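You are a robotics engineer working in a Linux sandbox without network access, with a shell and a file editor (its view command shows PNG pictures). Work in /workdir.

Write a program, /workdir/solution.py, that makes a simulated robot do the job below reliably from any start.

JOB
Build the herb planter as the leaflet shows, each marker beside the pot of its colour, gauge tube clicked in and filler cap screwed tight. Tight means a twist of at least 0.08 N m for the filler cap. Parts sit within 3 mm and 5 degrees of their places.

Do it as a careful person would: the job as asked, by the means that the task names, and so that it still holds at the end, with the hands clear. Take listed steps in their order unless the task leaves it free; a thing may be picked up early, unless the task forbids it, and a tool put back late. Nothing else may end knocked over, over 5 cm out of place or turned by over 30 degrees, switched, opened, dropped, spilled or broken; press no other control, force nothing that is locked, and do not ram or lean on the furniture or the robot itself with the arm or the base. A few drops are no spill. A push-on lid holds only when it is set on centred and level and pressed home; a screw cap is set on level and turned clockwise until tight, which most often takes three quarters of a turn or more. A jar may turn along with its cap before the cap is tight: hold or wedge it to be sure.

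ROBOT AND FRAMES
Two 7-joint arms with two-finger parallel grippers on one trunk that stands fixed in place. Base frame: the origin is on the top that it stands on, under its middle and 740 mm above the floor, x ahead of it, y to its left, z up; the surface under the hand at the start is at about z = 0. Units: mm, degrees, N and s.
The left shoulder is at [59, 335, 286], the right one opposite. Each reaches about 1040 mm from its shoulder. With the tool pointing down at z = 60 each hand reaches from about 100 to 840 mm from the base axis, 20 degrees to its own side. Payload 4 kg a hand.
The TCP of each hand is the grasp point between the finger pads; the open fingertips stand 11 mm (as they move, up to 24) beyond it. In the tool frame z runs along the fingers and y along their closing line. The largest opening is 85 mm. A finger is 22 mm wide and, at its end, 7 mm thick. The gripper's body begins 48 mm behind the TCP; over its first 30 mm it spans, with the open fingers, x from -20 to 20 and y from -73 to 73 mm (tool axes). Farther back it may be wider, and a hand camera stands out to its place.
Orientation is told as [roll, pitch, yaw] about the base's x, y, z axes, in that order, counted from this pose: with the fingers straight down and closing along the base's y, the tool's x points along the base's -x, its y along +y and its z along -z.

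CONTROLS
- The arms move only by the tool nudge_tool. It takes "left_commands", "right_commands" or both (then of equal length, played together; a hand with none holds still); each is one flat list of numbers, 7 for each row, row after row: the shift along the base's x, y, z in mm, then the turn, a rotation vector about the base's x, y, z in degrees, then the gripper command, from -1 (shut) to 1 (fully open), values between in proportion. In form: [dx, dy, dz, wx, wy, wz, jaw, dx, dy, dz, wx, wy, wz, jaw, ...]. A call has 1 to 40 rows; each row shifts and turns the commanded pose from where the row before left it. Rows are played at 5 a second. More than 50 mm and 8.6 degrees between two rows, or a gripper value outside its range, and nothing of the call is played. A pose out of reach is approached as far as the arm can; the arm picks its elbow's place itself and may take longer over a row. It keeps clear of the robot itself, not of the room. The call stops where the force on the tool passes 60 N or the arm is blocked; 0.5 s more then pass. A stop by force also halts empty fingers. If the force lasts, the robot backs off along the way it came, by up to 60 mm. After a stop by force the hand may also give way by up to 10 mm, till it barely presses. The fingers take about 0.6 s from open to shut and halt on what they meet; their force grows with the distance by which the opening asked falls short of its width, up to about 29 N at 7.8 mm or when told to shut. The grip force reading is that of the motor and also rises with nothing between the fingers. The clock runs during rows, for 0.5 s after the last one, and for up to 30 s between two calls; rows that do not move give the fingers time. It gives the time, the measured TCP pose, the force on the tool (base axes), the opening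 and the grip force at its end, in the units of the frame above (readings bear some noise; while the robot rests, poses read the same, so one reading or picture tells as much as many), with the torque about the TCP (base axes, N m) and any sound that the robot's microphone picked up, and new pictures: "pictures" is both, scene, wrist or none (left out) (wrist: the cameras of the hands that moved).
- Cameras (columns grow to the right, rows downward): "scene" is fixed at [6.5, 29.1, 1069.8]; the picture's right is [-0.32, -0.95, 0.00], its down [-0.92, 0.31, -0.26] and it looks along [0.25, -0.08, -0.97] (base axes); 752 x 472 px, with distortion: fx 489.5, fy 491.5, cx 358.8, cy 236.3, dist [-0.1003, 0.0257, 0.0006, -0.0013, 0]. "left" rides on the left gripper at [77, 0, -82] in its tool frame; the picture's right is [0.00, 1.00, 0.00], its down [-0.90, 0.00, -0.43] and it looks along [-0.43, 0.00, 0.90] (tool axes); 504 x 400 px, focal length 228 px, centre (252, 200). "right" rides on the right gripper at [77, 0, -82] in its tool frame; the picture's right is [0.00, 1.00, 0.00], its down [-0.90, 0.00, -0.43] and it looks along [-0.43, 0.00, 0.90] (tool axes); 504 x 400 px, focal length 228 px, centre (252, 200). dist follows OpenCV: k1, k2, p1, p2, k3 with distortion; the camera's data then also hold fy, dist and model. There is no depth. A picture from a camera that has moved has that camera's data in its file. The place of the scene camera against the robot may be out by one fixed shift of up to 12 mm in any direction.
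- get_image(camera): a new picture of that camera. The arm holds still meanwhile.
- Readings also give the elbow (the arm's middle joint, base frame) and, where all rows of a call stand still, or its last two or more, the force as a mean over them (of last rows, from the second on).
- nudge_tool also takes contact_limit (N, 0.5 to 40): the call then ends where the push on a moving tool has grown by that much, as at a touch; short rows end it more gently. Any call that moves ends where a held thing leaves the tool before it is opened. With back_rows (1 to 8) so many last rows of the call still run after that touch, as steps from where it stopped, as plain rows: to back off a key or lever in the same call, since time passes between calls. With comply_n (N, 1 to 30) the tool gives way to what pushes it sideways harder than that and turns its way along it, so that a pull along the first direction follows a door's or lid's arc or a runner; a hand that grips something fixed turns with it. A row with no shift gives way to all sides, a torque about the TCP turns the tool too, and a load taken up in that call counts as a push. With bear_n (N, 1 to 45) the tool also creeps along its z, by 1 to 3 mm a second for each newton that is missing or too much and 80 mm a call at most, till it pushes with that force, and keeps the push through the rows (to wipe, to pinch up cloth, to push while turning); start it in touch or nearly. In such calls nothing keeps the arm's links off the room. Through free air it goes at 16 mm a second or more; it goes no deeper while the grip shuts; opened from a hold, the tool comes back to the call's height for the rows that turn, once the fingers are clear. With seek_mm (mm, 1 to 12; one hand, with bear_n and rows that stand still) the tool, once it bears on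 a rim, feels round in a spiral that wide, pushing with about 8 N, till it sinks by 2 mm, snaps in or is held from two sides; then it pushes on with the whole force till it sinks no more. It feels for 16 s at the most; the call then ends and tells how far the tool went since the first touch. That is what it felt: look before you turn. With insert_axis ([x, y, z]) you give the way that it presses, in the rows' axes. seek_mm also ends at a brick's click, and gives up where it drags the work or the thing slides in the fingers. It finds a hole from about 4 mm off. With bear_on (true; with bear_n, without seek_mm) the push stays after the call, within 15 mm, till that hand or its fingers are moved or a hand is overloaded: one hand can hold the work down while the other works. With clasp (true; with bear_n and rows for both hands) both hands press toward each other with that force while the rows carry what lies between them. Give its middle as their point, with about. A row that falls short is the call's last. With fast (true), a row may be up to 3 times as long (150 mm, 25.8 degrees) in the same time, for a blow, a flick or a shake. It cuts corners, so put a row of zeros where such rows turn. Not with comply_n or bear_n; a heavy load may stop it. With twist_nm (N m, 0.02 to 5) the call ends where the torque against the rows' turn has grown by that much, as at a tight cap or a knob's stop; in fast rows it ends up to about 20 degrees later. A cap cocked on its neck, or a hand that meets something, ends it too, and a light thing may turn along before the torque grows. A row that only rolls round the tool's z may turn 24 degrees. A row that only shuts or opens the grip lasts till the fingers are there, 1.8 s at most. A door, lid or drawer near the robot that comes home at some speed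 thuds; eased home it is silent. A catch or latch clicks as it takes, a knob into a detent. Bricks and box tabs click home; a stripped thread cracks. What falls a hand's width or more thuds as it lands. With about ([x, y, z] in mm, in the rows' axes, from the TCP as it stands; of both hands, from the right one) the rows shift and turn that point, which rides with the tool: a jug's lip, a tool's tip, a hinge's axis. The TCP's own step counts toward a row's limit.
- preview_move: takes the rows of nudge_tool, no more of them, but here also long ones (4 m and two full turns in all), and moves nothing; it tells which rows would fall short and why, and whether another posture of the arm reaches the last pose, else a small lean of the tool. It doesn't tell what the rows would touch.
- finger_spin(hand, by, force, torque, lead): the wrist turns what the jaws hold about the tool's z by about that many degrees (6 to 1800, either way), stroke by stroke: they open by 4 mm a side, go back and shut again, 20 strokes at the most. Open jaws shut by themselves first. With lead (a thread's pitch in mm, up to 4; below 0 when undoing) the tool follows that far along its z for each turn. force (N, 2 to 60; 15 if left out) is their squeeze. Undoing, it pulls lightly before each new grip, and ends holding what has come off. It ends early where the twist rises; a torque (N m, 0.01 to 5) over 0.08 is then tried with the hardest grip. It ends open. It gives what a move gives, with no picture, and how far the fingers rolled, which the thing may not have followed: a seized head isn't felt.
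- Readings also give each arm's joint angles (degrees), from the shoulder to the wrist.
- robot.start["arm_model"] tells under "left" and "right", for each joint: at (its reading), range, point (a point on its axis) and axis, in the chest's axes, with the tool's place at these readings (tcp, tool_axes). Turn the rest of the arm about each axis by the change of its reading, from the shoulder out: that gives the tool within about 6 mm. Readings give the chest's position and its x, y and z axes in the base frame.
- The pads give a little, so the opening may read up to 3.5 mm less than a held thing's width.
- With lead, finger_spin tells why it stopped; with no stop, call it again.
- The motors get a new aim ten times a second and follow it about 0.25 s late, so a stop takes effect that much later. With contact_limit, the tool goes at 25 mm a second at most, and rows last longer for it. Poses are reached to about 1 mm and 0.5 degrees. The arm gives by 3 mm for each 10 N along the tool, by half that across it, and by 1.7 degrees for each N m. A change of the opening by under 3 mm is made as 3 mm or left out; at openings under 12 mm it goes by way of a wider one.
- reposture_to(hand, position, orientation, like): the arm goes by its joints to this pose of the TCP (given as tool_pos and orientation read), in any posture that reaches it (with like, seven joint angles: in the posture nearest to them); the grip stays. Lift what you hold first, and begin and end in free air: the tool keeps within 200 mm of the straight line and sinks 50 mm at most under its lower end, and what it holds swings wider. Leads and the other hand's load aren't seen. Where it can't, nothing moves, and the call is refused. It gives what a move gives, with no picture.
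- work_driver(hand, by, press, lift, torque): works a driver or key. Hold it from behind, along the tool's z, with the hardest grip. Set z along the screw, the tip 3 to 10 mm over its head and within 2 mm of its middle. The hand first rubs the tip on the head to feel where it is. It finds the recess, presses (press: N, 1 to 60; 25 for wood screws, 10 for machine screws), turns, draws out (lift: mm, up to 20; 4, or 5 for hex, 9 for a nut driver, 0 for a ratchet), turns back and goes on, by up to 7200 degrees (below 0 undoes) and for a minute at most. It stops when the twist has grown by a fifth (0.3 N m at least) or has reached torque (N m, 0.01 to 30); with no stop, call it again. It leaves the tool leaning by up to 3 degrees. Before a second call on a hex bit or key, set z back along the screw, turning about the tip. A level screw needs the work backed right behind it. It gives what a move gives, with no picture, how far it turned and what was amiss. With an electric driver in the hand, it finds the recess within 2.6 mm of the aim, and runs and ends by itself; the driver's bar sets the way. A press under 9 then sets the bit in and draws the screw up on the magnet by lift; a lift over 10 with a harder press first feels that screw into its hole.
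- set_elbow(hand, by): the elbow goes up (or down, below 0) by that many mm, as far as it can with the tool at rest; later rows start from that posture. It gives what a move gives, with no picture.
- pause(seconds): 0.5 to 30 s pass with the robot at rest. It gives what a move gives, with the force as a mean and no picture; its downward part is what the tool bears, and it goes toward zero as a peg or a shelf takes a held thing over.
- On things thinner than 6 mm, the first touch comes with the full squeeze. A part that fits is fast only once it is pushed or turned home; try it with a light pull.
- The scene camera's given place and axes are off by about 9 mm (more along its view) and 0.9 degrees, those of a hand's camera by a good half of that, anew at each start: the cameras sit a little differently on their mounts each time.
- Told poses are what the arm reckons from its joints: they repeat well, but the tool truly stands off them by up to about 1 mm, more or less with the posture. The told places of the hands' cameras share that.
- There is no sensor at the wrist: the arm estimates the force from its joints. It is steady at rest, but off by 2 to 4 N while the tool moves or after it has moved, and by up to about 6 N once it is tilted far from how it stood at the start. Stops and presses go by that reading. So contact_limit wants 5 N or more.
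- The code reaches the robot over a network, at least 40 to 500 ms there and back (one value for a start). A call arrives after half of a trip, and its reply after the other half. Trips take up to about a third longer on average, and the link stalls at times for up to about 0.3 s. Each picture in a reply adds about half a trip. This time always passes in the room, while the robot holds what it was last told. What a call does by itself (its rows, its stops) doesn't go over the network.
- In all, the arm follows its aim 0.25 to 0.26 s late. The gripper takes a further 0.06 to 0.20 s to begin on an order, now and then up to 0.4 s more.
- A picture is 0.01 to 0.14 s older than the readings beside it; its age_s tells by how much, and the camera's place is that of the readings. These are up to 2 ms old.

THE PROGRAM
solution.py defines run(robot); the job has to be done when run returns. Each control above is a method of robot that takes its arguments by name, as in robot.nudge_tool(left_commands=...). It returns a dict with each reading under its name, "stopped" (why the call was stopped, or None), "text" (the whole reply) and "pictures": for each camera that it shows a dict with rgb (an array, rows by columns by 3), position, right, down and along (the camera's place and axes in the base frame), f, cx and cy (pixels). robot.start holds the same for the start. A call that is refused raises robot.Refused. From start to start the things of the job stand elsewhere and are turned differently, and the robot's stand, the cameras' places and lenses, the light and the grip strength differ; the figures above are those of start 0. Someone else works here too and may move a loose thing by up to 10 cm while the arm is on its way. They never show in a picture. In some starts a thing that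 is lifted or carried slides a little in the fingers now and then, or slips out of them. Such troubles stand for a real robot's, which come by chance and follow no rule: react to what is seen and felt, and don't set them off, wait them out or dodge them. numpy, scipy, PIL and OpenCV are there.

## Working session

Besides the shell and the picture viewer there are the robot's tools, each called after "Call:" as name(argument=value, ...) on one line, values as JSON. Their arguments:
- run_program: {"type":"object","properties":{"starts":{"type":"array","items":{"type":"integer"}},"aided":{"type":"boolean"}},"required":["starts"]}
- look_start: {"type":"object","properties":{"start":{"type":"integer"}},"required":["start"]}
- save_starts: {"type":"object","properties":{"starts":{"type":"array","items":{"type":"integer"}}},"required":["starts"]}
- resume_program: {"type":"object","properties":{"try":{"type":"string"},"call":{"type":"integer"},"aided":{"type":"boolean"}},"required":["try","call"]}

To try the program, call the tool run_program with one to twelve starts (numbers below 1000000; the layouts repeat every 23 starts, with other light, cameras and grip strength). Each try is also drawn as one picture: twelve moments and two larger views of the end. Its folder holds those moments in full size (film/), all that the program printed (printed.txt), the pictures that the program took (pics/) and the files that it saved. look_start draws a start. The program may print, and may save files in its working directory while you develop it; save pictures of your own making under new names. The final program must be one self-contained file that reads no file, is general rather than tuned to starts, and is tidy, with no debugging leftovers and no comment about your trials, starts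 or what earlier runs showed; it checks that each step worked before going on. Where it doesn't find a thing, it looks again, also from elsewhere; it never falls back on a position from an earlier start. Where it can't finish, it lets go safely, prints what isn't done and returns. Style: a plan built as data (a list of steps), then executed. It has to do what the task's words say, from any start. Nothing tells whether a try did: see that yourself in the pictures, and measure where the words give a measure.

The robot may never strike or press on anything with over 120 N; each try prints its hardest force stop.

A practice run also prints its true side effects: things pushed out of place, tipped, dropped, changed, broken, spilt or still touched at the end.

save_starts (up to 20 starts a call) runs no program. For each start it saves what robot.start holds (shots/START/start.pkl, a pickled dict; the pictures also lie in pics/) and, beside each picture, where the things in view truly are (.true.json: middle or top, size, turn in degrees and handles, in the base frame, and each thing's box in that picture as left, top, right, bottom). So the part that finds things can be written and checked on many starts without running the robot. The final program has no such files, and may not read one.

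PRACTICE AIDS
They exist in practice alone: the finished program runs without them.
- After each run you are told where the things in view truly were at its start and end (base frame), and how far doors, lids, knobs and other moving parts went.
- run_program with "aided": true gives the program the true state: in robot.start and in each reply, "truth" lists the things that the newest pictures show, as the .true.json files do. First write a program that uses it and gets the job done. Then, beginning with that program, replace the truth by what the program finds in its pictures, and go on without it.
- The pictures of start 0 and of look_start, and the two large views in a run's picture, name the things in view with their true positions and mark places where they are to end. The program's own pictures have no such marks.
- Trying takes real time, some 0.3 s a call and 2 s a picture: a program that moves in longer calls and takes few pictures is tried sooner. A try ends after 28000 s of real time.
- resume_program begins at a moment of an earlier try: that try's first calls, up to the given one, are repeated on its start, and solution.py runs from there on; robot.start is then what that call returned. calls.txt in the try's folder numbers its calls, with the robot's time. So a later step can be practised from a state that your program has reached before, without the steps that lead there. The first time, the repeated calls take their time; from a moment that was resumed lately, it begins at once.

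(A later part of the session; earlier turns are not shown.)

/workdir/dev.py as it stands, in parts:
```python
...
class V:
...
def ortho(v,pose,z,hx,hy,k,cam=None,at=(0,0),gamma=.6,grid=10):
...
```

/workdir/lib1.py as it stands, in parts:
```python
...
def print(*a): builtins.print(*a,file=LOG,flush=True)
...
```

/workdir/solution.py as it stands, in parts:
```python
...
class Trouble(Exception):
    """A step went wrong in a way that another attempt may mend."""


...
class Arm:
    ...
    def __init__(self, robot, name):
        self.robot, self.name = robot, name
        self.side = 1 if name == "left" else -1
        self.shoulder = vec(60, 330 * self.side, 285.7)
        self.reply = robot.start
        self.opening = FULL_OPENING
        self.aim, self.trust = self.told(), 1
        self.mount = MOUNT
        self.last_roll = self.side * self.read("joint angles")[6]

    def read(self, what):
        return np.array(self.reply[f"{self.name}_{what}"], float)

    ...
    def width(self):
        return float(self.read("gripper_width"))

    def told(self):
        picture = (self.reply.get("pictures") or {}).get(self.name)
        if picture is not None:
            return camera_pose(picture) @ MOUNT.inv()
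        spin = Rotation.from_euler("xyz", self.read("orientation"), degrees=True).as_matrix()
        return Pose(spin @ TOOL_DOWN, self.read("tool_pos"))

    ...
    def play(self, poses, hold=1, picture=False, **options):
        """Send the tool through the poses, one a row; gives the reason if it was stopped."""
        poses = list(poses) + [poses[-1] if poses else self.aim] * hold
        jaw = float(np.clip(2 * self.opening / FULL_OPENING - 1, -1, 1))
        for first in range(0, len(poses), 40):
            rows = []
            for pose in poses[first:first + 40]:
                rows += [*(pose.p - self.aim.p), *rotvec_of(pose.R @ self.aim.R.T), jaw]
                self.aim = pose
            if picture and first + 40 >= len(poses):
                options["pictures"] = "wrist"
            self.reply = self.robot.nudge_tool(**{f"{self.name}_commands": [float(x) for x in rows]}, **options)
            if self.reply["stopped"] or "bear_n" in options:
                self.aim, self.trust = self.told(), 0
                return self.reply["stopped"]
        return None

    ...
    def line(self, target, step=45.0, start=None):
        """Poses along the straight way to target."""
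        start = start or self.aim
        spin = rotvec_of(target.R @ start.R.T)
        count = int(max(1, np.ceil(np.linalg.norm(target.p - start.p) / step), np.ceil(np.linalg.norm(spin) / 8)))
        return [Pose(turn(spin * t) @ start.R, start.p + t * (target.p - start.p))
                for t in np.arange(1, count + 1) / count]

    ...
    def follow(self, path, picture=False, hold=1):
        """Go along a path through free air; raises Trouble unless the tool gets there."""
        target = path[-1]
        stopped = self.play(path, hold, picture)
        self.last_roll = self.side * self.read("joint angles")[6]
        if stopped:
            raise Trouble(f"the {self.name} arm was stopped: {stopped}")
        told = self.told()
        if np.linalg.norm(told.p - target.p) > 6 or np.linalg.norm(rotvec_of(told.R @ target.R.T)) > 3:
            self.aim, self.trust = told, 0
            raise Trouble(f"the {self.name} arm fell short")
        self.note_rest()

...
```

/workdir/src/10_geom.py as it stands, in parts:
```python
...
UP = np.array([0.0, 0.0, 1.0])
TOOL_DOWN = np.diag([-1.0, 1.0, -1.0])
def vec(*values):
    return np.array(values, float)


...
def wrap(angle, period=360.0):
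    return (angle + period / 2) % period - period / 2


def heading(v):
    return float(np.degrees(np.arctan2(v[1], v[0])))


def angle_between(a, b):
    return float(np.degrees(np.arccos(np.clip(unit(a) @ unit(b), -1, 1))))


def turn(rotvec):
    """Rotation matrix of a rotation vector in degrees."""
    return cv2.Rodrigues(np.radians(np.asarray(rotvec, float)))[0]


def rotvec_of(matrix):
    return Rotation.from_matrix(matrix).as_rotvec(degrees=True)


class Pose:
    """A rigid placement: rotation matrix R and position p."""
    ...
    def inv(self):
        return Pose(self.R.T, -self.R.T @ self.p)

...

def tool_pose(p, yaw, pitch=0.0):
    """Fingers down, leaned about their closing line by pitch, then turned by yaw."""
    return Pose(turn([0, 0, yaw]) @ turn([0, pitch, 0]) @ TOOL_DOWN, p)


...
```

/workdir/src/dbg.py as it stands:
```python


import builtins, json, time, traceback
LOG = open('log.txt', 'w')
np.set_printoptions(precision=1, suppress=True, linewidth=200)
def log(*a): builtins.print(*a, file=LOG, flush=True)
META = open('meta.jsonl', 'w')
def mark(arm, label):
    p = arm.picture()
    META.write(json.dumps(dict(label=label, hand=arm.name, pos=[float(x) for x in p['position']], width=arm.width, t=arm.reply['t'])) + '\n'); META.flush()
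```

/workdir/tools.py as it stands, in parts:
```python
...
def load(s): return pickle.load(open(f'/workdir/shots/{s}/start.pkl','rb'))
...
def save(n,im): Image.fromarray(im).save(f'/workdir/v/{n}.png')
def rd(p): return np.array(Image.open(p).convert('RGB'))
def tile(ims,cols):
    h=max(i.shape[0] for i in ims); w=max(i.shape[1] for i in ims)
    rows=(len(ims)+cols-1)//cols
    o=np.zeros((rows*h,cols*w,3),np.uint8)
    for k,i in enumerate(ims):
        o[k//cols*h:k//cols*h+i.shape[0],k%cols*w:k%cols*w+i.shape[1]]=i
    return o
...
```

```bash
cd /workdir && ls runs/007_start17 runs/007_start17/film runs/007_start17/pics | head -80; cat runs/007_start17/calls.txt | cut -c1-220 | head -30; python3 -c "
from tools import *
s=load(17)
import pprint
pprint.pprint(s['arm_model'],width=200)
"
```

```text
runs/007_start17:
calls.txt
film
film.png
log.txt
meta.jsonl
pics
printed.txt
solution.py

runs/007_start17/film:
00_0s.png
01_10s.png
02_17s.png
03_29s.png
04_37s.png
05_44s.png
06_50s.png
07_56s.png
08_64s.png
09_78s.png
10_88s.png
11_91s.png

runs/007_start17/pics:
000_left.json
000_left.png
000_right.json
000_right.png
000_scene.json
000_scene.png
006_right.json
006_right.png
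008_right.json
008_right.png
009_right.json
009_right.png
011_right.json
011_right.png
012_right.json
012_right.png
013_right.json
013_right.png
015_right.json
015_right.png
016_right.json
016_right.png
018_right.json
018_right.png
019_right.json
019_right.png
024_left.json
024_left.png
025_left.json
025_left.png
027_left.json
027_left.png
028_left.json
028_left.png
029_left.json
029_left.png
031_left.json
031_left.png
032_left.json
032_left.png
034_left.json
034_left.png
035_left.json
035_left.png
037_left.json
037_left.png
1 1.1 s nudge_tool
2 2.1 s nudge_tool
3 9.9 s nudge_tool
4 14.1 s nudge_tool
5 16.9 s nudge_tool
6 20.5 s nudge_tool
7 22.9 s nudge_tool
8 24.4 s nudge_tool
9 26.8 s nudge_tool
10 29.4 s nudge_tool
11 34.0 s nudge_tool
12 37.4 s nudge_tool
13 40.8 s nudge_tool
14 44.2 s nudge_tool
15 45.6 s nudge_tool
16 49.6 s nudge_tool
17 52.6 s nudge_tool
18 56.2 s nudge_tool
19 58.8 s nudge_tool
20 61.2 s nudge_tool
21 64.4 s nudge_tool
22 67.0 s nudge_tool
23 71.4 s nudge_tool
24 74.7 s nudge_tool
25 78.1 s nudge_tool
26 81.5 s nudge_tool
27 82.9 s nudge_tool
28 87.9 s nudge_tool
29 91.1 s set_elbow
{'left': {'at': [-11.66, 26.99, 33.0, 79.75, -14.65, 77.52, -135.13],
          'axis': [[0.0, 0.0, -1.0], [-0.2022, 0.9794, 0.0], [0.4445, 0.0918, 0.8911], [-0.6448, 0.7233, 0.2472], [0.691, 0.6899, -0.216], [-0.7065, 0.7077, 0.0003], [-0.0002, 0.0003, -1.0]],
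          'point': [[60.0, 330.0, -128.3], [58.9, 335.3, 0.0], [151.1, 360.8, 187.5], [248.8, 375.5, 373.4], [396.9, 514.7, 326.8], [470.2, 587.6, 303.9], [470.3, 587.6, 136.4]],
          'range': [[-175.0, 175.0], [-126.0, 126.0], [-175.0, 175.0], [2.0, 145.0], [-175.0, 175.0], [-117.0, 117.0], [-175.0, 175.0]],
          'slides': [False, False, False, False, False, False, False],
          'tcp': [470.3, 587.6, -5.6],
          'tool_axes': [[-1.0, -0.0015, 0.0002], [-0.0015, 1.0, 0.0003], [-0.0002, 0.0003, -1.0]]},
 'right': {'at': [50.84, 24.76, 1.49, 72.02, -0.65, 83.17, 130.56],
           'axis': [[0.0, 0.0, 1.0], [-0.7754, 0.6315, 0.0], [-0.2645, -0.3248, -0.9081], [-0.7602, 0.6496, -0.0109], [-0.6461, -0.7541, 0.1179], [-0.7594, 0.6506, 0.0004], [-0.0004, -0.0011, 1.0]],
           'point': [[60.0, -330.0, -128.3], [64.2, -333.4, 0.0], [124.8, -269.1, 191.1], [175.6, -196.6, 382.0], [305.4, -35.3, 357.4], [373.7, 44.7, 344.9], [373.6, 45.0, 177.4]],
           'range': [[-175.0, 175.0], [-126.0, 126.0], [-175.0, 175.0], [2.0, 145.0], [-175.0, 175.0], [-117.0, 117.0], [-175.0, 175.0]],
           'slides': [False, False, False, False, False, False, False],
           'tcp': [373.7, 45.1, 35.4],
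           'tool_axes': [[-1.0, 0.0005, -0.0004], [0.0005, 1.0, 0.0011], [0.0004, 0.0011, -1.0]]}}
```

View /workdir/runs/007_start17/film.png

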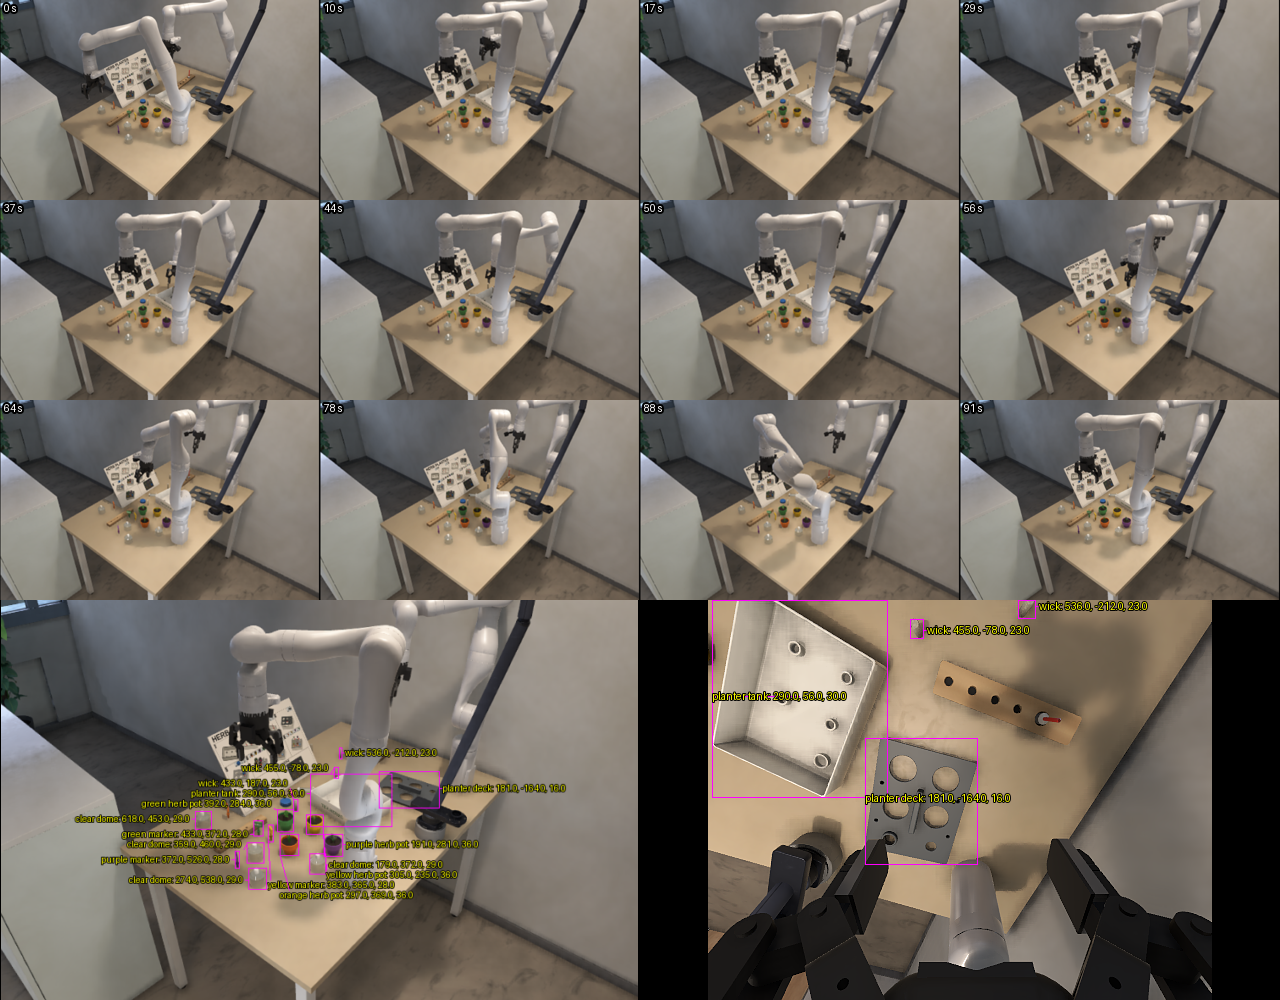

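```bash
cd /workdir && cat > runs_io.py <<'E'
import json,glob,os,numpy as np
from tools import rd
def pics(run,cam=None):
    """pictures of a run in order, with meta label"""
    d=f'/workdir/runs/{run}'
    meta=[json.loads(l) for l in open(d+'/meta.jsonl')] if os.path.exists(d+'/meta.jsonl') else []
    out=[]
    for f in sorted(glob.glob(d+'/pics/*.json'),key=lambda f:(int(os.path.basename(f).split('_')[0]),f)):
        if 'true' in f or 'scene' in f: continue
        p=json.load(open(f)); p['name']=os.path.basename(f)[:-5]; p['hand']=p['name'].split('_')[1]
        if cam and p['hand']!=cam: continue
        p['file']=f[:-5]+'.png'
        m=[m for m in meta if m['hand']==p['hand'] and np.abs(np.array(m['pos'])-p['position']).max()<0.06]
        p['label']=m[0]['label'] if m else None; p['meta']=m[0] if m else None
        out.append(p)
    return out
def loadpic(p):
    p['rgb']=rd(p['file']); return p
E
cat runs/007_start17/pics/006_right.json; python3 -c "
from dev import *
from runs_io import *
P=[loadpic(p) for p in pics('007_start17','right')]
print([(p['name'],p['label']) for p in P])
ims=[]
for p in P[:6]:
    v=V(p); im=ortho(v,Pose(),0,500,450,.45,at=(300,-300),grid=0)
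    for gx in range(-200,801,100):
        for gy in range(-700,201,100):
            cv2.circle(im,(int((gx-300+500)*.45),int((450-gy-300)*.45)),3 if gx==0 or gy==-500 else 1,(255,0,0),-1)
    ims.append(im)
save('a',tile(ims,3))
"
```

```text
{"position": [216.0, -66.0, 346.6], "right": [0.9996, -0.0245, -0.015], "down": [-0.0222, -0.9906, 0.1349], "along": [-0.0182, -0.1345, -0.9908], "f": 228.1, "cx": 252.0, "cy": 200.0, "age_s": 0.106}[('000_right', None), ('006_right', 'survey'), ('008_right', 'survey'), ('009_right', 'survey'), ('011_right', 'survey'), ('012_right', 'survey'), ('013_right', 'survey'), ('015_right', 'calib'), ('016_right', 'calib'), ('018_right', 'calib'), ('019_right', 'calib')]
```

View /workdir/v/a.png

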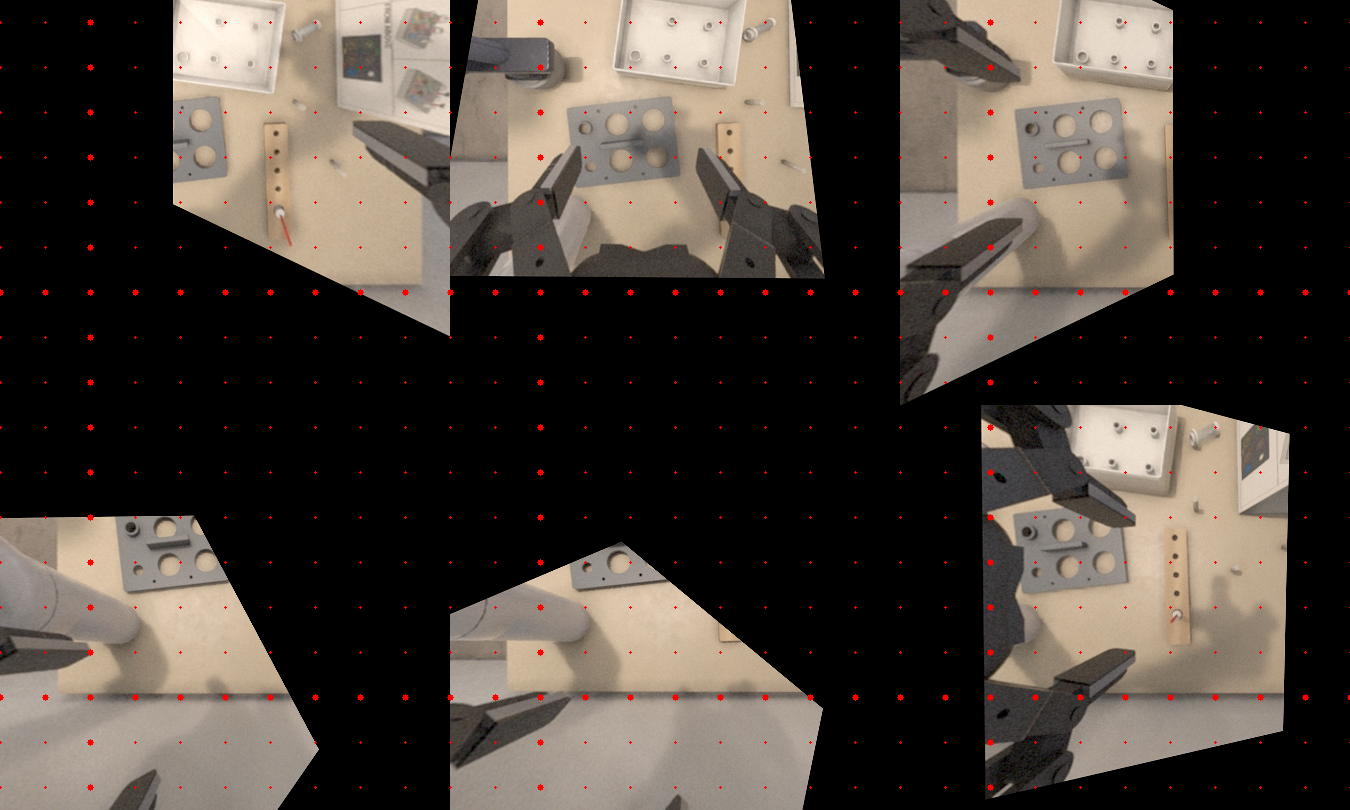

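```bash
cd /workdir && cp src/30_arm.py src/old_30_arm.txt && cat > src/30_arm.py <<'E'


# ---------------------------------------------------------------- arms

UPPER_ARM, FOREARM, WRIST_TO_TCP = 420.8, 314.4, 309.5
FULL_OPENING = 85.0
MOUNT = Pose(turn([0, -25.5, 0]) @ turn([0, 0, 90]), (77, 0, -82))
PARKED = vec(0, 0, 0, 60, 0, 100, 0)


class Trouble(Exception):
    """A step went wrong in a way that another attempt may mend."""


def camera_pose(picture):
    u, _, vt = np.linalg.svd(np.array([picture["right"], picture["down"], picture["along"]], float).T)
    return Pose(u @ vt, picture["position"])


class Arm:
    """Moves one arm and keeps track of its commanded pose. Joint angles are signed as on the right arm."""

    def __init__(self, robot, name):
        self.robot, self.name = robot, name
        self.side = 1 if name == "left" else -1
        self.signs = vec(-self.side, 1, -self.side, 1, -self.side, 1, -self.side)
        self.shoulder = vec(60, 330 * self.side, 285.7)
        self.reply = robot.start
        self.opening = FULL_OPENING
        self.aim = self.told()
        self.mount = MOUNT

    def read(self, what):
        return np.array(self.reply[f"{self.name}_{what}"], float)

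    @property
    def width(self):
        return float(self.read("gripper_width"))

    @property
    def joints(self):
        return self.read("joint angles") * self.signs

    def told(self):
        picture = (self.reply.get("pictures") or {}).get(self.name)
        if picture is not None:
            return camera_pose(picture) @ MOUNT.inv()
        spin = Rotation.from_euler("xyz", self.read("orientation"), degrees=True).as_matrix()
        return Pose(spin @ TOOL_DOWN, self.read("tool_pos"))

    def forward(self, q):
        """Elbow, wrist and tool pose at these joint angles."""
        upper = turn([0, 0, q[0]]) @ turn([0, q[1], 0])
        fore = upper @ turn([0, 0, -q[2]]) @ turn([0, q[3], 0])
        hand = fore @ turn([0, 0, -q[4]]) @ turn([0, q[5], 0]) @ turn([0, 0, 180 - q[6]])
        elbow = self.shoulder + UPPER_ARM * upper[:, 2]
        wrist = elbow + FOREARM * fore[:, 2]
        return elbow, wrist, Pose(hand, wrist + WRIST_TO_TCP * hand[:, 2])

    def inverse(self, tool):
        """Joint angles with the elbow up, and their strain: 0 in easy postures, 1 at the joints' ends."""
        out = tool.p - WRIST_TO_TCP * tool.R[:, 2] - self.shoulder
        span, flat = np.linalg.norm(out), np.hypot(*out[:2])
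        bend = np.arccos(np.clip((span ** 2 - UPPER_ARM ** 2 - FOREARM ** 2) / (2 * UPPER_ARM * FOREARM), -1, 1))
        lean = np.arctan2(flat, out[2]) - np.arctan2(FOREARM * np.sin(bend), UPPER_ARM + FOREARM * np.cos(bend))
        q = vec(heading(out), np.degrees(lean), 0, np.degrees(bend), 0, 0, 0)
        M = (turn([0, 0, q[0]]) @ turn([0, q[1] + q[3], 0])).T @ tool.R
        q[4:] = -heading(M[:, 2]), angle_between(M[:, 2], UP), wrap(180 - heading((-M[2, 0], M[2, 1])))
        strain = max(0, (q[3] - 132) / 10, (span - 665) / 50, (q[5] - 92) / 20, (32 - q[5]) / 20,
                     (abs(q[4]) - 55) / 50, (abs(q[6]) - 128) / 37, (abs(q[0]) - 120) / 40, (150 - flat) / 40)
        return q, strain

    def play(self, poses, hold=1, picture=False, **options):
        """Send the tool through the poses, one a row; gives the reason if it was stopped."""
        poses = list(poses) + [poses[-1] if poses else self.aim] * hold
        jaw = float(np.clip(2 * self.opening / FULL_OPENING - 1, -1, 1))
        for first in range(0, len(poses), 40):
            rows = []
            for pose in poses[first:first + 40]:
                rows += [*(pose.p - self.aim.p), *rotvec_of(pose.R @ self.aim.R.T), jaw]
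                self.aim = pose
            if picture and first + 40 >= len(poses):
                options["pictures"] = "wrist"
            self.reply = self.robot.nudge_tool(**{f"{self.name}_commands": [float(x) for x in rows]}, **options)
            if self.reply["stopped"] or "bear_n" in options:
                self.aim = self.told()
                return self.reply["stopped"]
        return None

    def line(self, target, step=40.0):
        """Poses along the straight way to target."""
        spin, shift = rotvec_of(target.R @ self.aim.R.T), target.p - self.aim.p
        count = int(max(1, np.ceil(np.linalg.norm(shift) / step), np.ceil(np.linalg.norm(spin) / 8)))
        return [Pose(turn(spin * t) @ self.aim.R, self.aim.p + t * shift) for t in np.arange(1, count + 1) / count]

    def arrived(self, target):
        if self.reply["stopped"]:
            self.aim = self.told()
            raise Trouble(f"the {self.name} arm was stopped: {self.reply['stopped']}")
        told = self.told()
        if np.linalg.norm(told.p - target.p) > 6 or np.linalg.norm(rotvec_of(told.R @ target.R.T)) > 3:
            self.aim = told
            raise Trouble(f"the {self.name} arm fell short")
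        self.aim = target

    def move(self, target, step=40.0, picture=False, hold=1):
        """Go straight through free air."""
        self.play(self.line(target, step), hold, picture)
        self.arrived(target)

    def swing(self, target):
        """Go by the joints through free air, into the posture with the elbow up."""
        orientation = Rotation.from_matrix(target.R @ TOOL_DOWN).as_euler("xyz", degrees=True)
        self.reply = self.robot.reposture_to(hand=self.name, position=target.p.tolist(), orientation=orientation.tolist(),
                                             like=(self.inverse(target)[0] * self.signs).tolist())
        self.arrived(target)

    def grip(self, opening):
        self.opening = float(np.clip(opening, 0, FULL_OPENING))
        self.play([], hold=2)
        return self.width

    def picture(self):
        if self.name not in (self.reply.get("pictures") or {}):
            self.reply = {**self.reply, **self.robot.get_image(camera=self.name)}
        return self.reply["pictures"][self.name]
E
cat > src/x_high.py <<'E'


def eye_pose(eye, yaw, pitch):
    R = tool_pose((0, 0, 0), yaw, pitch).R
    return Pose(R, vec(*eye) - R @ MOUNT.p)

def looking_at(spot, distance, yaw, pitch):
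    R = tool_pose((0, 0, 0), yaw, pitch).R
    return eye_pose(spot - distance * (R @ MOUNT.R[:, 2]), yaw, pitch)

def run(robot):
    arms = {n: Arm(robot, n) for n in ('left', 'right')}
    tank = [t for t in robot.start['truth'] if t['name'] == 'planter tank'][0]
    def go(a, pose, label=None):
        t0 = a.reply['t']; q0 = a.joints
        try:
            a.swing(pose)
        except Trouble as e: log('TROUBLE', e)
        except robot.Refused as e: log('REFUSED', e)
        log(a.name, label, pose.p, a.told().p - pose.p, a.inverse(pose), a.joints, 'dt %.1f maxdq %.0f' % (a.reply['t'] - t0, np.abs(a.joints - q0).max()))
        if label: mark(a, label); log('   pic', a.told().p - pose.p, rotvec_of(a.told().R @ pose.R.T))
    for a in arms.values():
        log(a.forward(a.joints)[2].p - a.aim.p, rotvec_of(a.forward(a.joints)[2].R @ a.aim.R.T))
        a.move(Pose(a.aim.R, (*a.aim.p[:2], max(a.aim.p[2], 330))))
    for n in ('left', 'right'):
        go(arms[n], arms[n].forward(PARKED)[2], 'park')
    log(arms['right'].reply.get('text'))
    for n in ('right', 'left'):
        a = arms[n]
        T = vec(*tank['centre'])
        az = heading(T - a.shoulder)
        for rel, pitch, d in ((50, 0, 270), (130, 12, 250), (215, -8, 270), (300, 8, 250)):
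            pose = looking_at(T, d, az + rel * a.side, pitch)
            if a.inverse(pose)[1] < 1: go(a, pose, 'calib')
        go(a, a.forward(PARKED)[2])
E
cat src/10_geom.py src/30_arm.py src/dbg.py src/x_high.py > solution.py; python3 -c "
import pickle
exec(open('src/10_geom.py').read()); exec(open('src/30_arm.py').read())
np.set_printoptions(precision=1,suppress=True)
class R: pass
for s in (0,7,17):
  r=R(); r.start=pickle.load(open(f'shots/{s}/start.pkl','rb'))
  for n in ('left','right'):
    a=Arm(r,n); f=a.forward(a.joints); print(f[2].p-a.aim.p, rotvec_of(f[2].R@a.aim.R.T), a.joints, a.inverse(a.aim), a.forward(a.inverse(a.aim)[0])[2].p-a.aim.p,rotvec_of(a.forward(a.inverse(a.aim)[0])[2].R@a.aim.R.T))
print(a.forward(PARKED)[2].p,a.forward(PARKED)[:2])
t=tool_pose((300,-100,100),40,30); q=a.inverse(t)[0]; print(q,a.forward(q)[2].p,rotvec_of(a.forward(q)[2].R@t.R.T))
"
```

```text
[ 7.4  0.5 -3.2] [ 0.  -0.1 -0.1] [  12.2   27.7   40.7   88.   -18.7   71.2 -148.7] (array([ -14.5,   22.4,    0. ,   88.9,    0.1,   68.7, -165.4]), np.float64(1.011921303758149)) [0. 0. 0.] [-0. -0.  0.]
[ 9.9  1.4 -2.7] [ 0.  -0.1 -0.1] [-12.4  16.3 -47.1  84.   11.9  84.7 145.5] (array([ 22.6,  11.1,   0. ,  85.2,  -0. ,  83.6, 157.6]), np.float64(0.799900756908239)) [0. 0. 0.] [ 0. -0.  0.]
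[-14.5   5.    5.6] [-0.   0.  -0.1] [-54.7  23.6 -73.7 101.8  23.9  72.7 154.8] (array([  -2.3,   13. ,    0. ,  100.1,    0.1,   66.8, -177.8]), np.float64(1.3447264279279545)) [-0.  0. -0.] [-0.  0. -0.]
[ 1.5 -0.  -0.5] [ 0.1  0.  -0. ] [ 41.9  19.5  -2.8  87.9   1.   72.6 135.1] (array([ 44.1,  19.4,   0. ,  88. ,   0.1,  72.7, 135.9]), np.float64(0.21318947136127941)) [ 0.  0. -0.] [ 0. -0. -0.]
[-8.  -1.7  4.1] [-0.   0.1  0.1] [ 11.7  27.  -33.   79.8  14.6  77.5 135.1] (array([ 32. ,  25.5,   0. ,  78.8,  -0. ,  75.7, 148. ]), np.float64(0.5407082723080567)) [ 0.  0. -0.] [-0.  0. -0.]
[ 0.5 -1.  -0.5] [-0.1 -0.   0.1] [ 50.8  24.8   1.5  72.   -0.6  83.2 130.6] (array([ 50. ,  24.8,   0. ,  71.9,  -0. ,  83.2, 130. ]), np.float64(0.05290416514050493)) [-0. -0.  0.] [ 0. -0. -0.]
[ 438.1 -330.   572.9] (array([  60. , -330. ,  706.5]), array([ 332.3, -330. ,  863.7]))
[ 42.6  41.2   0.   97.   -1.4  71.8 178.2] [ 300. -100.  100.] [-0.  0.  0.]
```

Call:
run_program(starts=[7,17,2,9], aided=true)

```text
start 7: the program ran to its end; ended at 83 s after 24 calls; force stops 0; side effects: none; picture: runs/008_start7/film.png
truly, at the start (base frame, mm): planter tank middle [286.0, -195.0, 30.0], turned -93.0 degrees; planter deck middle [200.0, -535.0, 16.0], turned 93.0 degrees; wick middle [453.0, -324.0, 23.0], turned 72.0 degrees; green herb pot middle [339.0, -15.0, 36.0], turned 179.0 degrees; clear dome middle [263.0, 347.0, 29.0], turned -67.0 degrees; green marker middle [492.0, 44.0, 28.0], turned -32.0 degrees; wick middle [258.0, -374.0, 23.0], turned -94.0 degrees; purple herb pot middle [252.0, 13.0, 36.0], turned -98.0 degrees; clear dome middle [109.0, 144.0, 29.0], turned -56.0 degrees; purple marker middle [341.0, 86.0,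 28.0], turned 82.0 degrees; wick middle [379.0, -352.0, 23.0], turned 67.0 degrees; yellow herb pot middle [87.0, -78.0, 36.0], turned -69.0 degrees; clear dome middle [227.0, 193.0, 29.0], turned 88.0 degrees; yellow marker middle [421.0, -101.0, 28.0], turned -89.0 degrees; wick middle [581.0, -479.0, 23.0], turned -102.0 degrees; orange herb pot middle [262.0, 113.0, 36.0], turned -96.0 degrees
truly, at the end (base frame, mm): planter tank middle [286.0, -195.0, 30.0], turned -93.0 degrees; planter deck middle [200.0, -535.0, 16.0], turned 93.0 degrees; wick middle [453.0, -324.0, 23.0], turned 72.0 degrees; green herb pot middle [339.0, -15.0, 36.0], turned 179.0 degrees; clear dome middle [263.0, 347.0, 29.0], turned -67.0 degrees; green marker middle [492.0, 44.0, 28.0], turned -32.0 degrees; wick middle [258.0, -374.0, 23.0], turned -94.0 degrees; purple herb pot middle [252.0, 13.0, 36.0], turned -98.0 degrees; clear dome middle [109.0, 144.0, 29.0], turned -56.0 degrees; purple marker middle [341.0, 86.0, 28.0], turned 82.0 degrees; wick middle [379.0, -352.0, 23.0], turned 67.0 degrees; yellow herb pot middle [87.0, -78.0, 36.0], turned -69.0 degrees; clear dome middle [227.0, 193.0, 29.0], turned 88.0 degrees; yellow marker middle [421.0, -101.0, 28.0], turned -89.0 degrees; wick middle [581.0, -479.0, 23.0], turned -102.0 degrees; orange herb pot middle [262.0, 113.0, 36.0], turned -96.0 degrees

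start 17: the program ran to its end; ended at 76 s after 24 calls; force stops 0; side effects: none; picture: runs/008_start17/film.png
truly, at the start (base frame, mm): planter tank middle [290.0, 56.0, 30.0], turned 172.0 degrees; planter deck middle [181.0, -164.0, 16.0], turned -174.0 degrees; wick middle [455.0, -78.0, 23.0], turned 33.0 degrees; green herb pot middle [392.0, 284.0, 36.0], turned -93.0 degrees; clear dome middle [618.0, 453.0, 29.0], turned -103.0 degrees; green marker middle [433.0, 372.0, 28.0], turned -157.0 degrees; wick middle [433.0, 187.0, 23.0], turned 19.0 degrees; purple herb pot middle [191.0, 281.0, 36.0], turned -15.0 degrees; clear dome middle [179.0, 372.0, 29.0], turned 101.0 degrees; purple marker middle [372.0, 526.0, 28.0], turned 146.0 degrees; wick middle [536.0, -212.0, 23.0], turned -73.0 degrees; yellow herb pot middle [305.0, 235.0, 36.0], turned -4.0 degrees; clear dome middle [274.0, 538.0, 29.0], turned -174.0 degrees; yellow marker middle [383.0, 365.0, 28.0], turned 156.0 degrees; orange herb pot middle [297.0, 369.0, 36.0], turned -116.0 degrees; clear dome middle [359.0, 460.0, 29.0], turned -142.0 degrees
truly, at the end (base frame, mm): planter tank middle [290.0, 56.0, 30.0], turned 172.0 degrees; planter deck middle [181.0, -164.0, 16.0], turned -174.0 degrees; wick middle [455.0, -78.0, 23.0], turned 33.0 degrees; green herb pot middle [392.0, 284.0, 36.0], turned -93.0 degrees; clear dome middle [618.0, 453.0, 29.0], turned -103.0 degrees; green marker middle [433.0, 372.0, 28.0], turned -157.0 degrees; wick middle [433.0, 187.0, 23.0], turned 19.0 degrees; purple herb pot middle [191.0, 281.0, 36.0], turned -15.0 degrees; clear dome middle [179.0, 372.0, 29.0], turned 101.0 degrees; purple marker middle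 [372.0, 526.0, 28.0], turned 146.0 degrees; wick middle [536.0, -212.0, 23.0], turned -73.0 degrees; yellow herb pot middle [305.0, 235.0, 36.0], turned -4.0 degrees; clear dome middle [274.0, 538.0, 29.0], turned -174.0 degrees; yellow marker middle [383.0, 365.0, 28.0], turned 156.0 degrees; wick middle [649.0, -161.0, 23.0], turned -11.0 degrees; orange herb pot middle [297.0, 369.0, 36.0], turned -116.0 degrees

start 2: the program ran to its end; ended at 76 s after 22 calls; force stops 0; side effects: none; picture: runs/008_start2/film.png
truly, at the start (base frame, mm): planter tank middle [225.0, -218.0, 30.0], turned 97.0 degrees; planter deck middle [183.0, -527.0, 16.0], turned 96.0 degrees; wick middle [373.0, -431.0, 23.0], turned 52.0 degrees; green herb pot middle [353.0, -31.0, 36.0], turned -114.0 degrees; clear dome middle [103.0, 98.0, 29.0], turned -88.0 degrees; green marker middle [453.0, 125.0, 28.0], turned 31.0 degrees; wick middle [491.0, -243.0, 23.0], turned -113.0 degrees; purple herb pot middle [244.0, 106.0, 36.0], turned 78.0 degrees; clear dome middle [260.0, 295.0, 29.0], turned 170.0 degrees; purple marker middle [613.0, 126.0, 28.0], turned 17.0 degrees; wick middle [331.0, -498.0, 23.0], turned 98.0 degrees; yellow herb pot middle [180.0, -5.0, 36.0], turned 70.0 degrees; clear dome middle [454.0, -54.0, 29.0], turned 95.0 degrees; yellow marker middle [513.0, -42.0, 28.0], turned -82.0 degrees; wick middle [356.0, -151.0, 23.0], turned 6.0 degrees; orange herb pot middle [350.0, 63.0, 36.0], turned -123.0 degrees
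truly, at the end (base frame, mm): planter tank middle [225.0, -218.0, 30.0], turned 97.0 degrees; planter deck middle [183.0, -527.0, 16.0], turned 96.0 degrees; wick middle [373.0, -431.0, 23.0], turned 52.0 degrees; green herb pot middle [353.0, -31.0, 36.0], turned -114.0 degrees; clear dome middle [103.0, 98.0, 29.0], turned -88.0 degrees; green marker middle [453.0, 125.0, 28.0], turned 31.0 degrees; wick middle [491.0, -243.0, 23.0], turned -113.0 degrees; purple herb pot middle [244.0, 106.0, 36.0], turned 78.0 degrees; clear dome middle [260.0, 295.0, 29.0], turned 170.0 degrees; purple marker middle [613.0, 126.0, 28.0], turned 17.0 degrees; wick middle [331.0, -498.0, 23.0], turned 98.0 degrees; yellow herb pot middle [180.0, -5.0, 36.0], turned 70.0 degrees; clear dome middle [454.0, -54.0, 29.0], turned 95.0 degrees; yellow marker middle [513.0, -42.0, 28.0], turned -82.0 degrees; wick middle [356.0, -151.0, 23.0], turned 6.0 degrees; orange herb pot middle [350.0, 63.0, 36.0], turned -123.0 degrees

start 9: the program ran to its end; ended at 77 s after 24 calls; force stops 0; side effects: none; picture: runs/008_start9/film.png
truly, at the start (base frame, mm): planter tank middle [197.0, -156.0, 30.0], turned 7.0 degrees; planter deck middle [243.0, -524.0, 16.0], turned 54.0 degrees; wick middle [376.0, -219.0, 23.0], turned 169.0 degrees; green herb pot middle [384.0, 34.0, 36.0], turned 87.0 degrees; clear dome middle [255.0, 226.0, 29.0], turned 72.0 degrees; green marker middle [437.0, 154.0, 28.0], turned -156.0 degrees; wick middle [566.0, -454.0, 23.0], turned 161.0 degrees; purple herb pot middle [124.0, 9.0, 36.0], turned 91.0 degrees; clear dome middle [123.0, 169.0, 29.0], turned 121.0 degrees; purple marker middle [405.0, 254.0, 28.0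], turned 87.0 degrees; wick middle [403.0, -357.0, 23.0], turned -168.0 degrees; yellow herb pot middle [289.0, 36.0, 36.0], turned -72.0 degrees; clear dome middle [345.0, 264.0, 29.0], turned 106.0 degrees; yellow marker middle [475.0, 31.0, 33.0], turned -90.0 degrees; wick middle [441.0, -335.0, 23.0], turned -178.0 degrees; orange herb pot middle [357.0, 132.0, 36.0], turned -93.0 degrees
truly, at the end (base frame, mm): planter tank middle [197.0, -156.0, 30.0], turned 7.0 degrees; planter deck middle [243.0, -524.0, 16.0], turned 54.0 degrees; wick middle [376.0, -219.0, 23.0], turned 169.0 degrees; green herb pot middle [384.0, 34.0, 36.0], turned 87.0 degrees; clear dome middle [255.0, 226.0, 29.0], turned 72.0 degrees; green marker middle [437.0, 154.0, 28.0], turned -156.0 degrees; wick middle [566.0, -454.0, 23.0], turned 161.0 degrees; purple herb pot middle [124.0, 9.0, 36.0], turned 91.0 degrees; clear dome middle [123.0, 169.0, 29.0], turned 121.0 degrees; purple marker middle [405.0, 254.0, 28.0], turned 87.0 degrees; wick middle [403.0, -357.0, 23.0], turned -168.0 degrees; yellow herb pot middle [289.0, 36.0, 36.0], turned -72.0 degrees; clear dome middle [345.0, 264.0, 29.0], turned 106.0 degrees; yellow marker middle [475.0, 31.0, 33.0], turned -90.0 degrees; wick middle [441.0, -335.0, 23.0], turned -178.0 degrees; orange herb pot middle [357.0, 132.0, 36.0], turned -93.0 degrees
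```

```bash
cd /workdir && cat runs/008_start7/log.txt | cut -c1-330; grep -h -E "TROUBLE|REFUSED" runs/008_*/log.txt; python3 -c "
from dev import *
from runs_io import *
ims=[]
for s in (7,17,2,9):
  for p in pics(f'008_start{s}'):
    if p['label']=='park': ims.append(loadpic(p)['rgb'])
save('a',tile(ims,4))
"
```

```text
[-14.5   5.    5.6] [-0.   0.  -0.1]
[ 1.5 -0.  -0.5] [ 0.1  0.  -0. ]
left park [438.1 330.  572.9] [-0.1  0.3 -0.3] (array([  0.,   0.,   0.,  60.,  -0., 100.,   0.]), np.float64(0.4)) [-16.9  -0.6 -17.2  60.8   0.1  99.7  -0. ] dt 10.3 maxdq 159
   pic [ 0.6 -0.6 -1.3] [-0.3 -0.1  0.2]
right park [ 438.1 -330.   572.9] [-0.3 -0.1 -0.1] (array([  0.,   0.,   0.,  60.,  -0., 100.,   0.]), np.float64(0.4)) [ 10.7  -0.3  10.9  60.3   0.  100.1   0.2] dt 16.9 maxdq 135
   pic [-0.2 -0.7  0.2] [-0.   0.1 -0. ]
taken
right calib [ 248.9 -182.1  191.7] [-0.7  0.1 -0.3] (array([ 38. ,   0.2,   0. , 130.5,  -0. ,  49.2, 122.8]), 0) [ 27.3   0.4 -10.6 130.4   0.1  49.  122.7] dt 7.4 maxdq 122
   pic [-0.4 -0.5  0.2] [ 0.1 -0.2 -0.2]
right calib [ 286.  -194.9  176.9] [-0.   0.  -0.4] (array([ 18.3,   1.3,   0. , 134.9, -16.9,  39.5,  75.2]), np.float64(0.2857670577030035)) [ 17.1   1.4  -0.8 134.9 -17.   39.5  75.7] dt 3.7 maxdq 47
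   pic [-0.  -0.5 -0.2] [0.  0.  0.1]
right calib [ 347.2 -199.4  184.7] [ 0.1 -0.6 -0.4] (array([ 21.1,  15.4,   0. , 114.2,  -4. ,  57.7, -22.9]), 0) [ 22.5  15.5   2.2 114.2  -4.8  57.9 -21.4] dt 6.1 maxdq 97
   pic [-0.1 -1.3 -0. ] [0.1 0.2 0.2]
right calib [ 286.2 -205.3  176.5] [ 0.2 -0.4 -0.5] (array([  36.6,    7.7,    0. ,  126.7,    8.4,   50.7, -131.4]), np.float64(0.09185724858240968)) [  39.8    7.8    3.8  126.7    8.    50.6 -130.2] dt 6.7 maxdq 109
   pic [ 0.2 -1.2 -0.3] [-0.2  0.1  0.3]
right None [ 438.1 -330.   572.9] [ 0.2 -0.1  0.4] (array([  0.,   0.,   0.,  60.,  -0., 100.,   0.]), np.float64(0.4)) [ 14.1  -0.2  14.6  60.   -0.2 100.4   0.2] dt 7.8 maxdq 130
left calib [ 248.4 -183.7  191.7] [-0.4  0.   0.2] (array([ -69.9,   37.5,    0. ,   74.7,   -0. ,   67.9, -126.9]), 0) [ -70.5   37.4   -1.2   74.7    0.6   67.8 -127.2] dt 47.1 maxdq 127
   pic [ 0.7 -0.7 -0.7] [ 0.  -0.2  0.2]
left calib [ 286.  -195.1  176.9] [ 0.7  0.1 -0.2] (array([-61.4,  36.9,   0. ,  80.1,  11.8,  56.7, -61.3]), 0) [-60.6  36.9   0.9  80.2  11.3  56.5 -61.3] dt 4.6 maxdq 66
   pic [ 1.2 -1.  -1.3] [-0.2 -0.  -0.2]
left calib [ 338.2 -227.3  184.7] [ 0.2 -0.  -0.6] (array([-61.5,  55.6,   0. ,  40.3,   4. ,  91. ,  29.6]), np.float64(0.5218943354863541)) [-61.9  55.6  -1.7  40.4   5.3  91.   28.8] dt 5.8 maxdq 90
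   pic [ 0.8 -0.7 -1.2] [-0.   0.  -0.1]
left calib [ 292.2 -186.7  176.5] [-0.6  0.2  0.2] (array([-69.5,  44. ,   0. ,  65.6,  -7. ,  74.9, 124.8]), 0) [-70.1  44.   -1.5  65.6  -5.8  74.9 123.9] dt 6.0 maxdq 95
   pic [ 0.5 -0.5 -0.7] [ 0.   0.1 -0. ]
left None [438.1 330.  572.9] [-0.   0.   0.4] (array([  0.,   0.,   0.,  60.,  -0., 100.,   0.]), np.float64(0.4)) [ -6.3   0.   -6.6  59.9   0.1 100.3  -0.1] dt 7.5 maxdq 124
```

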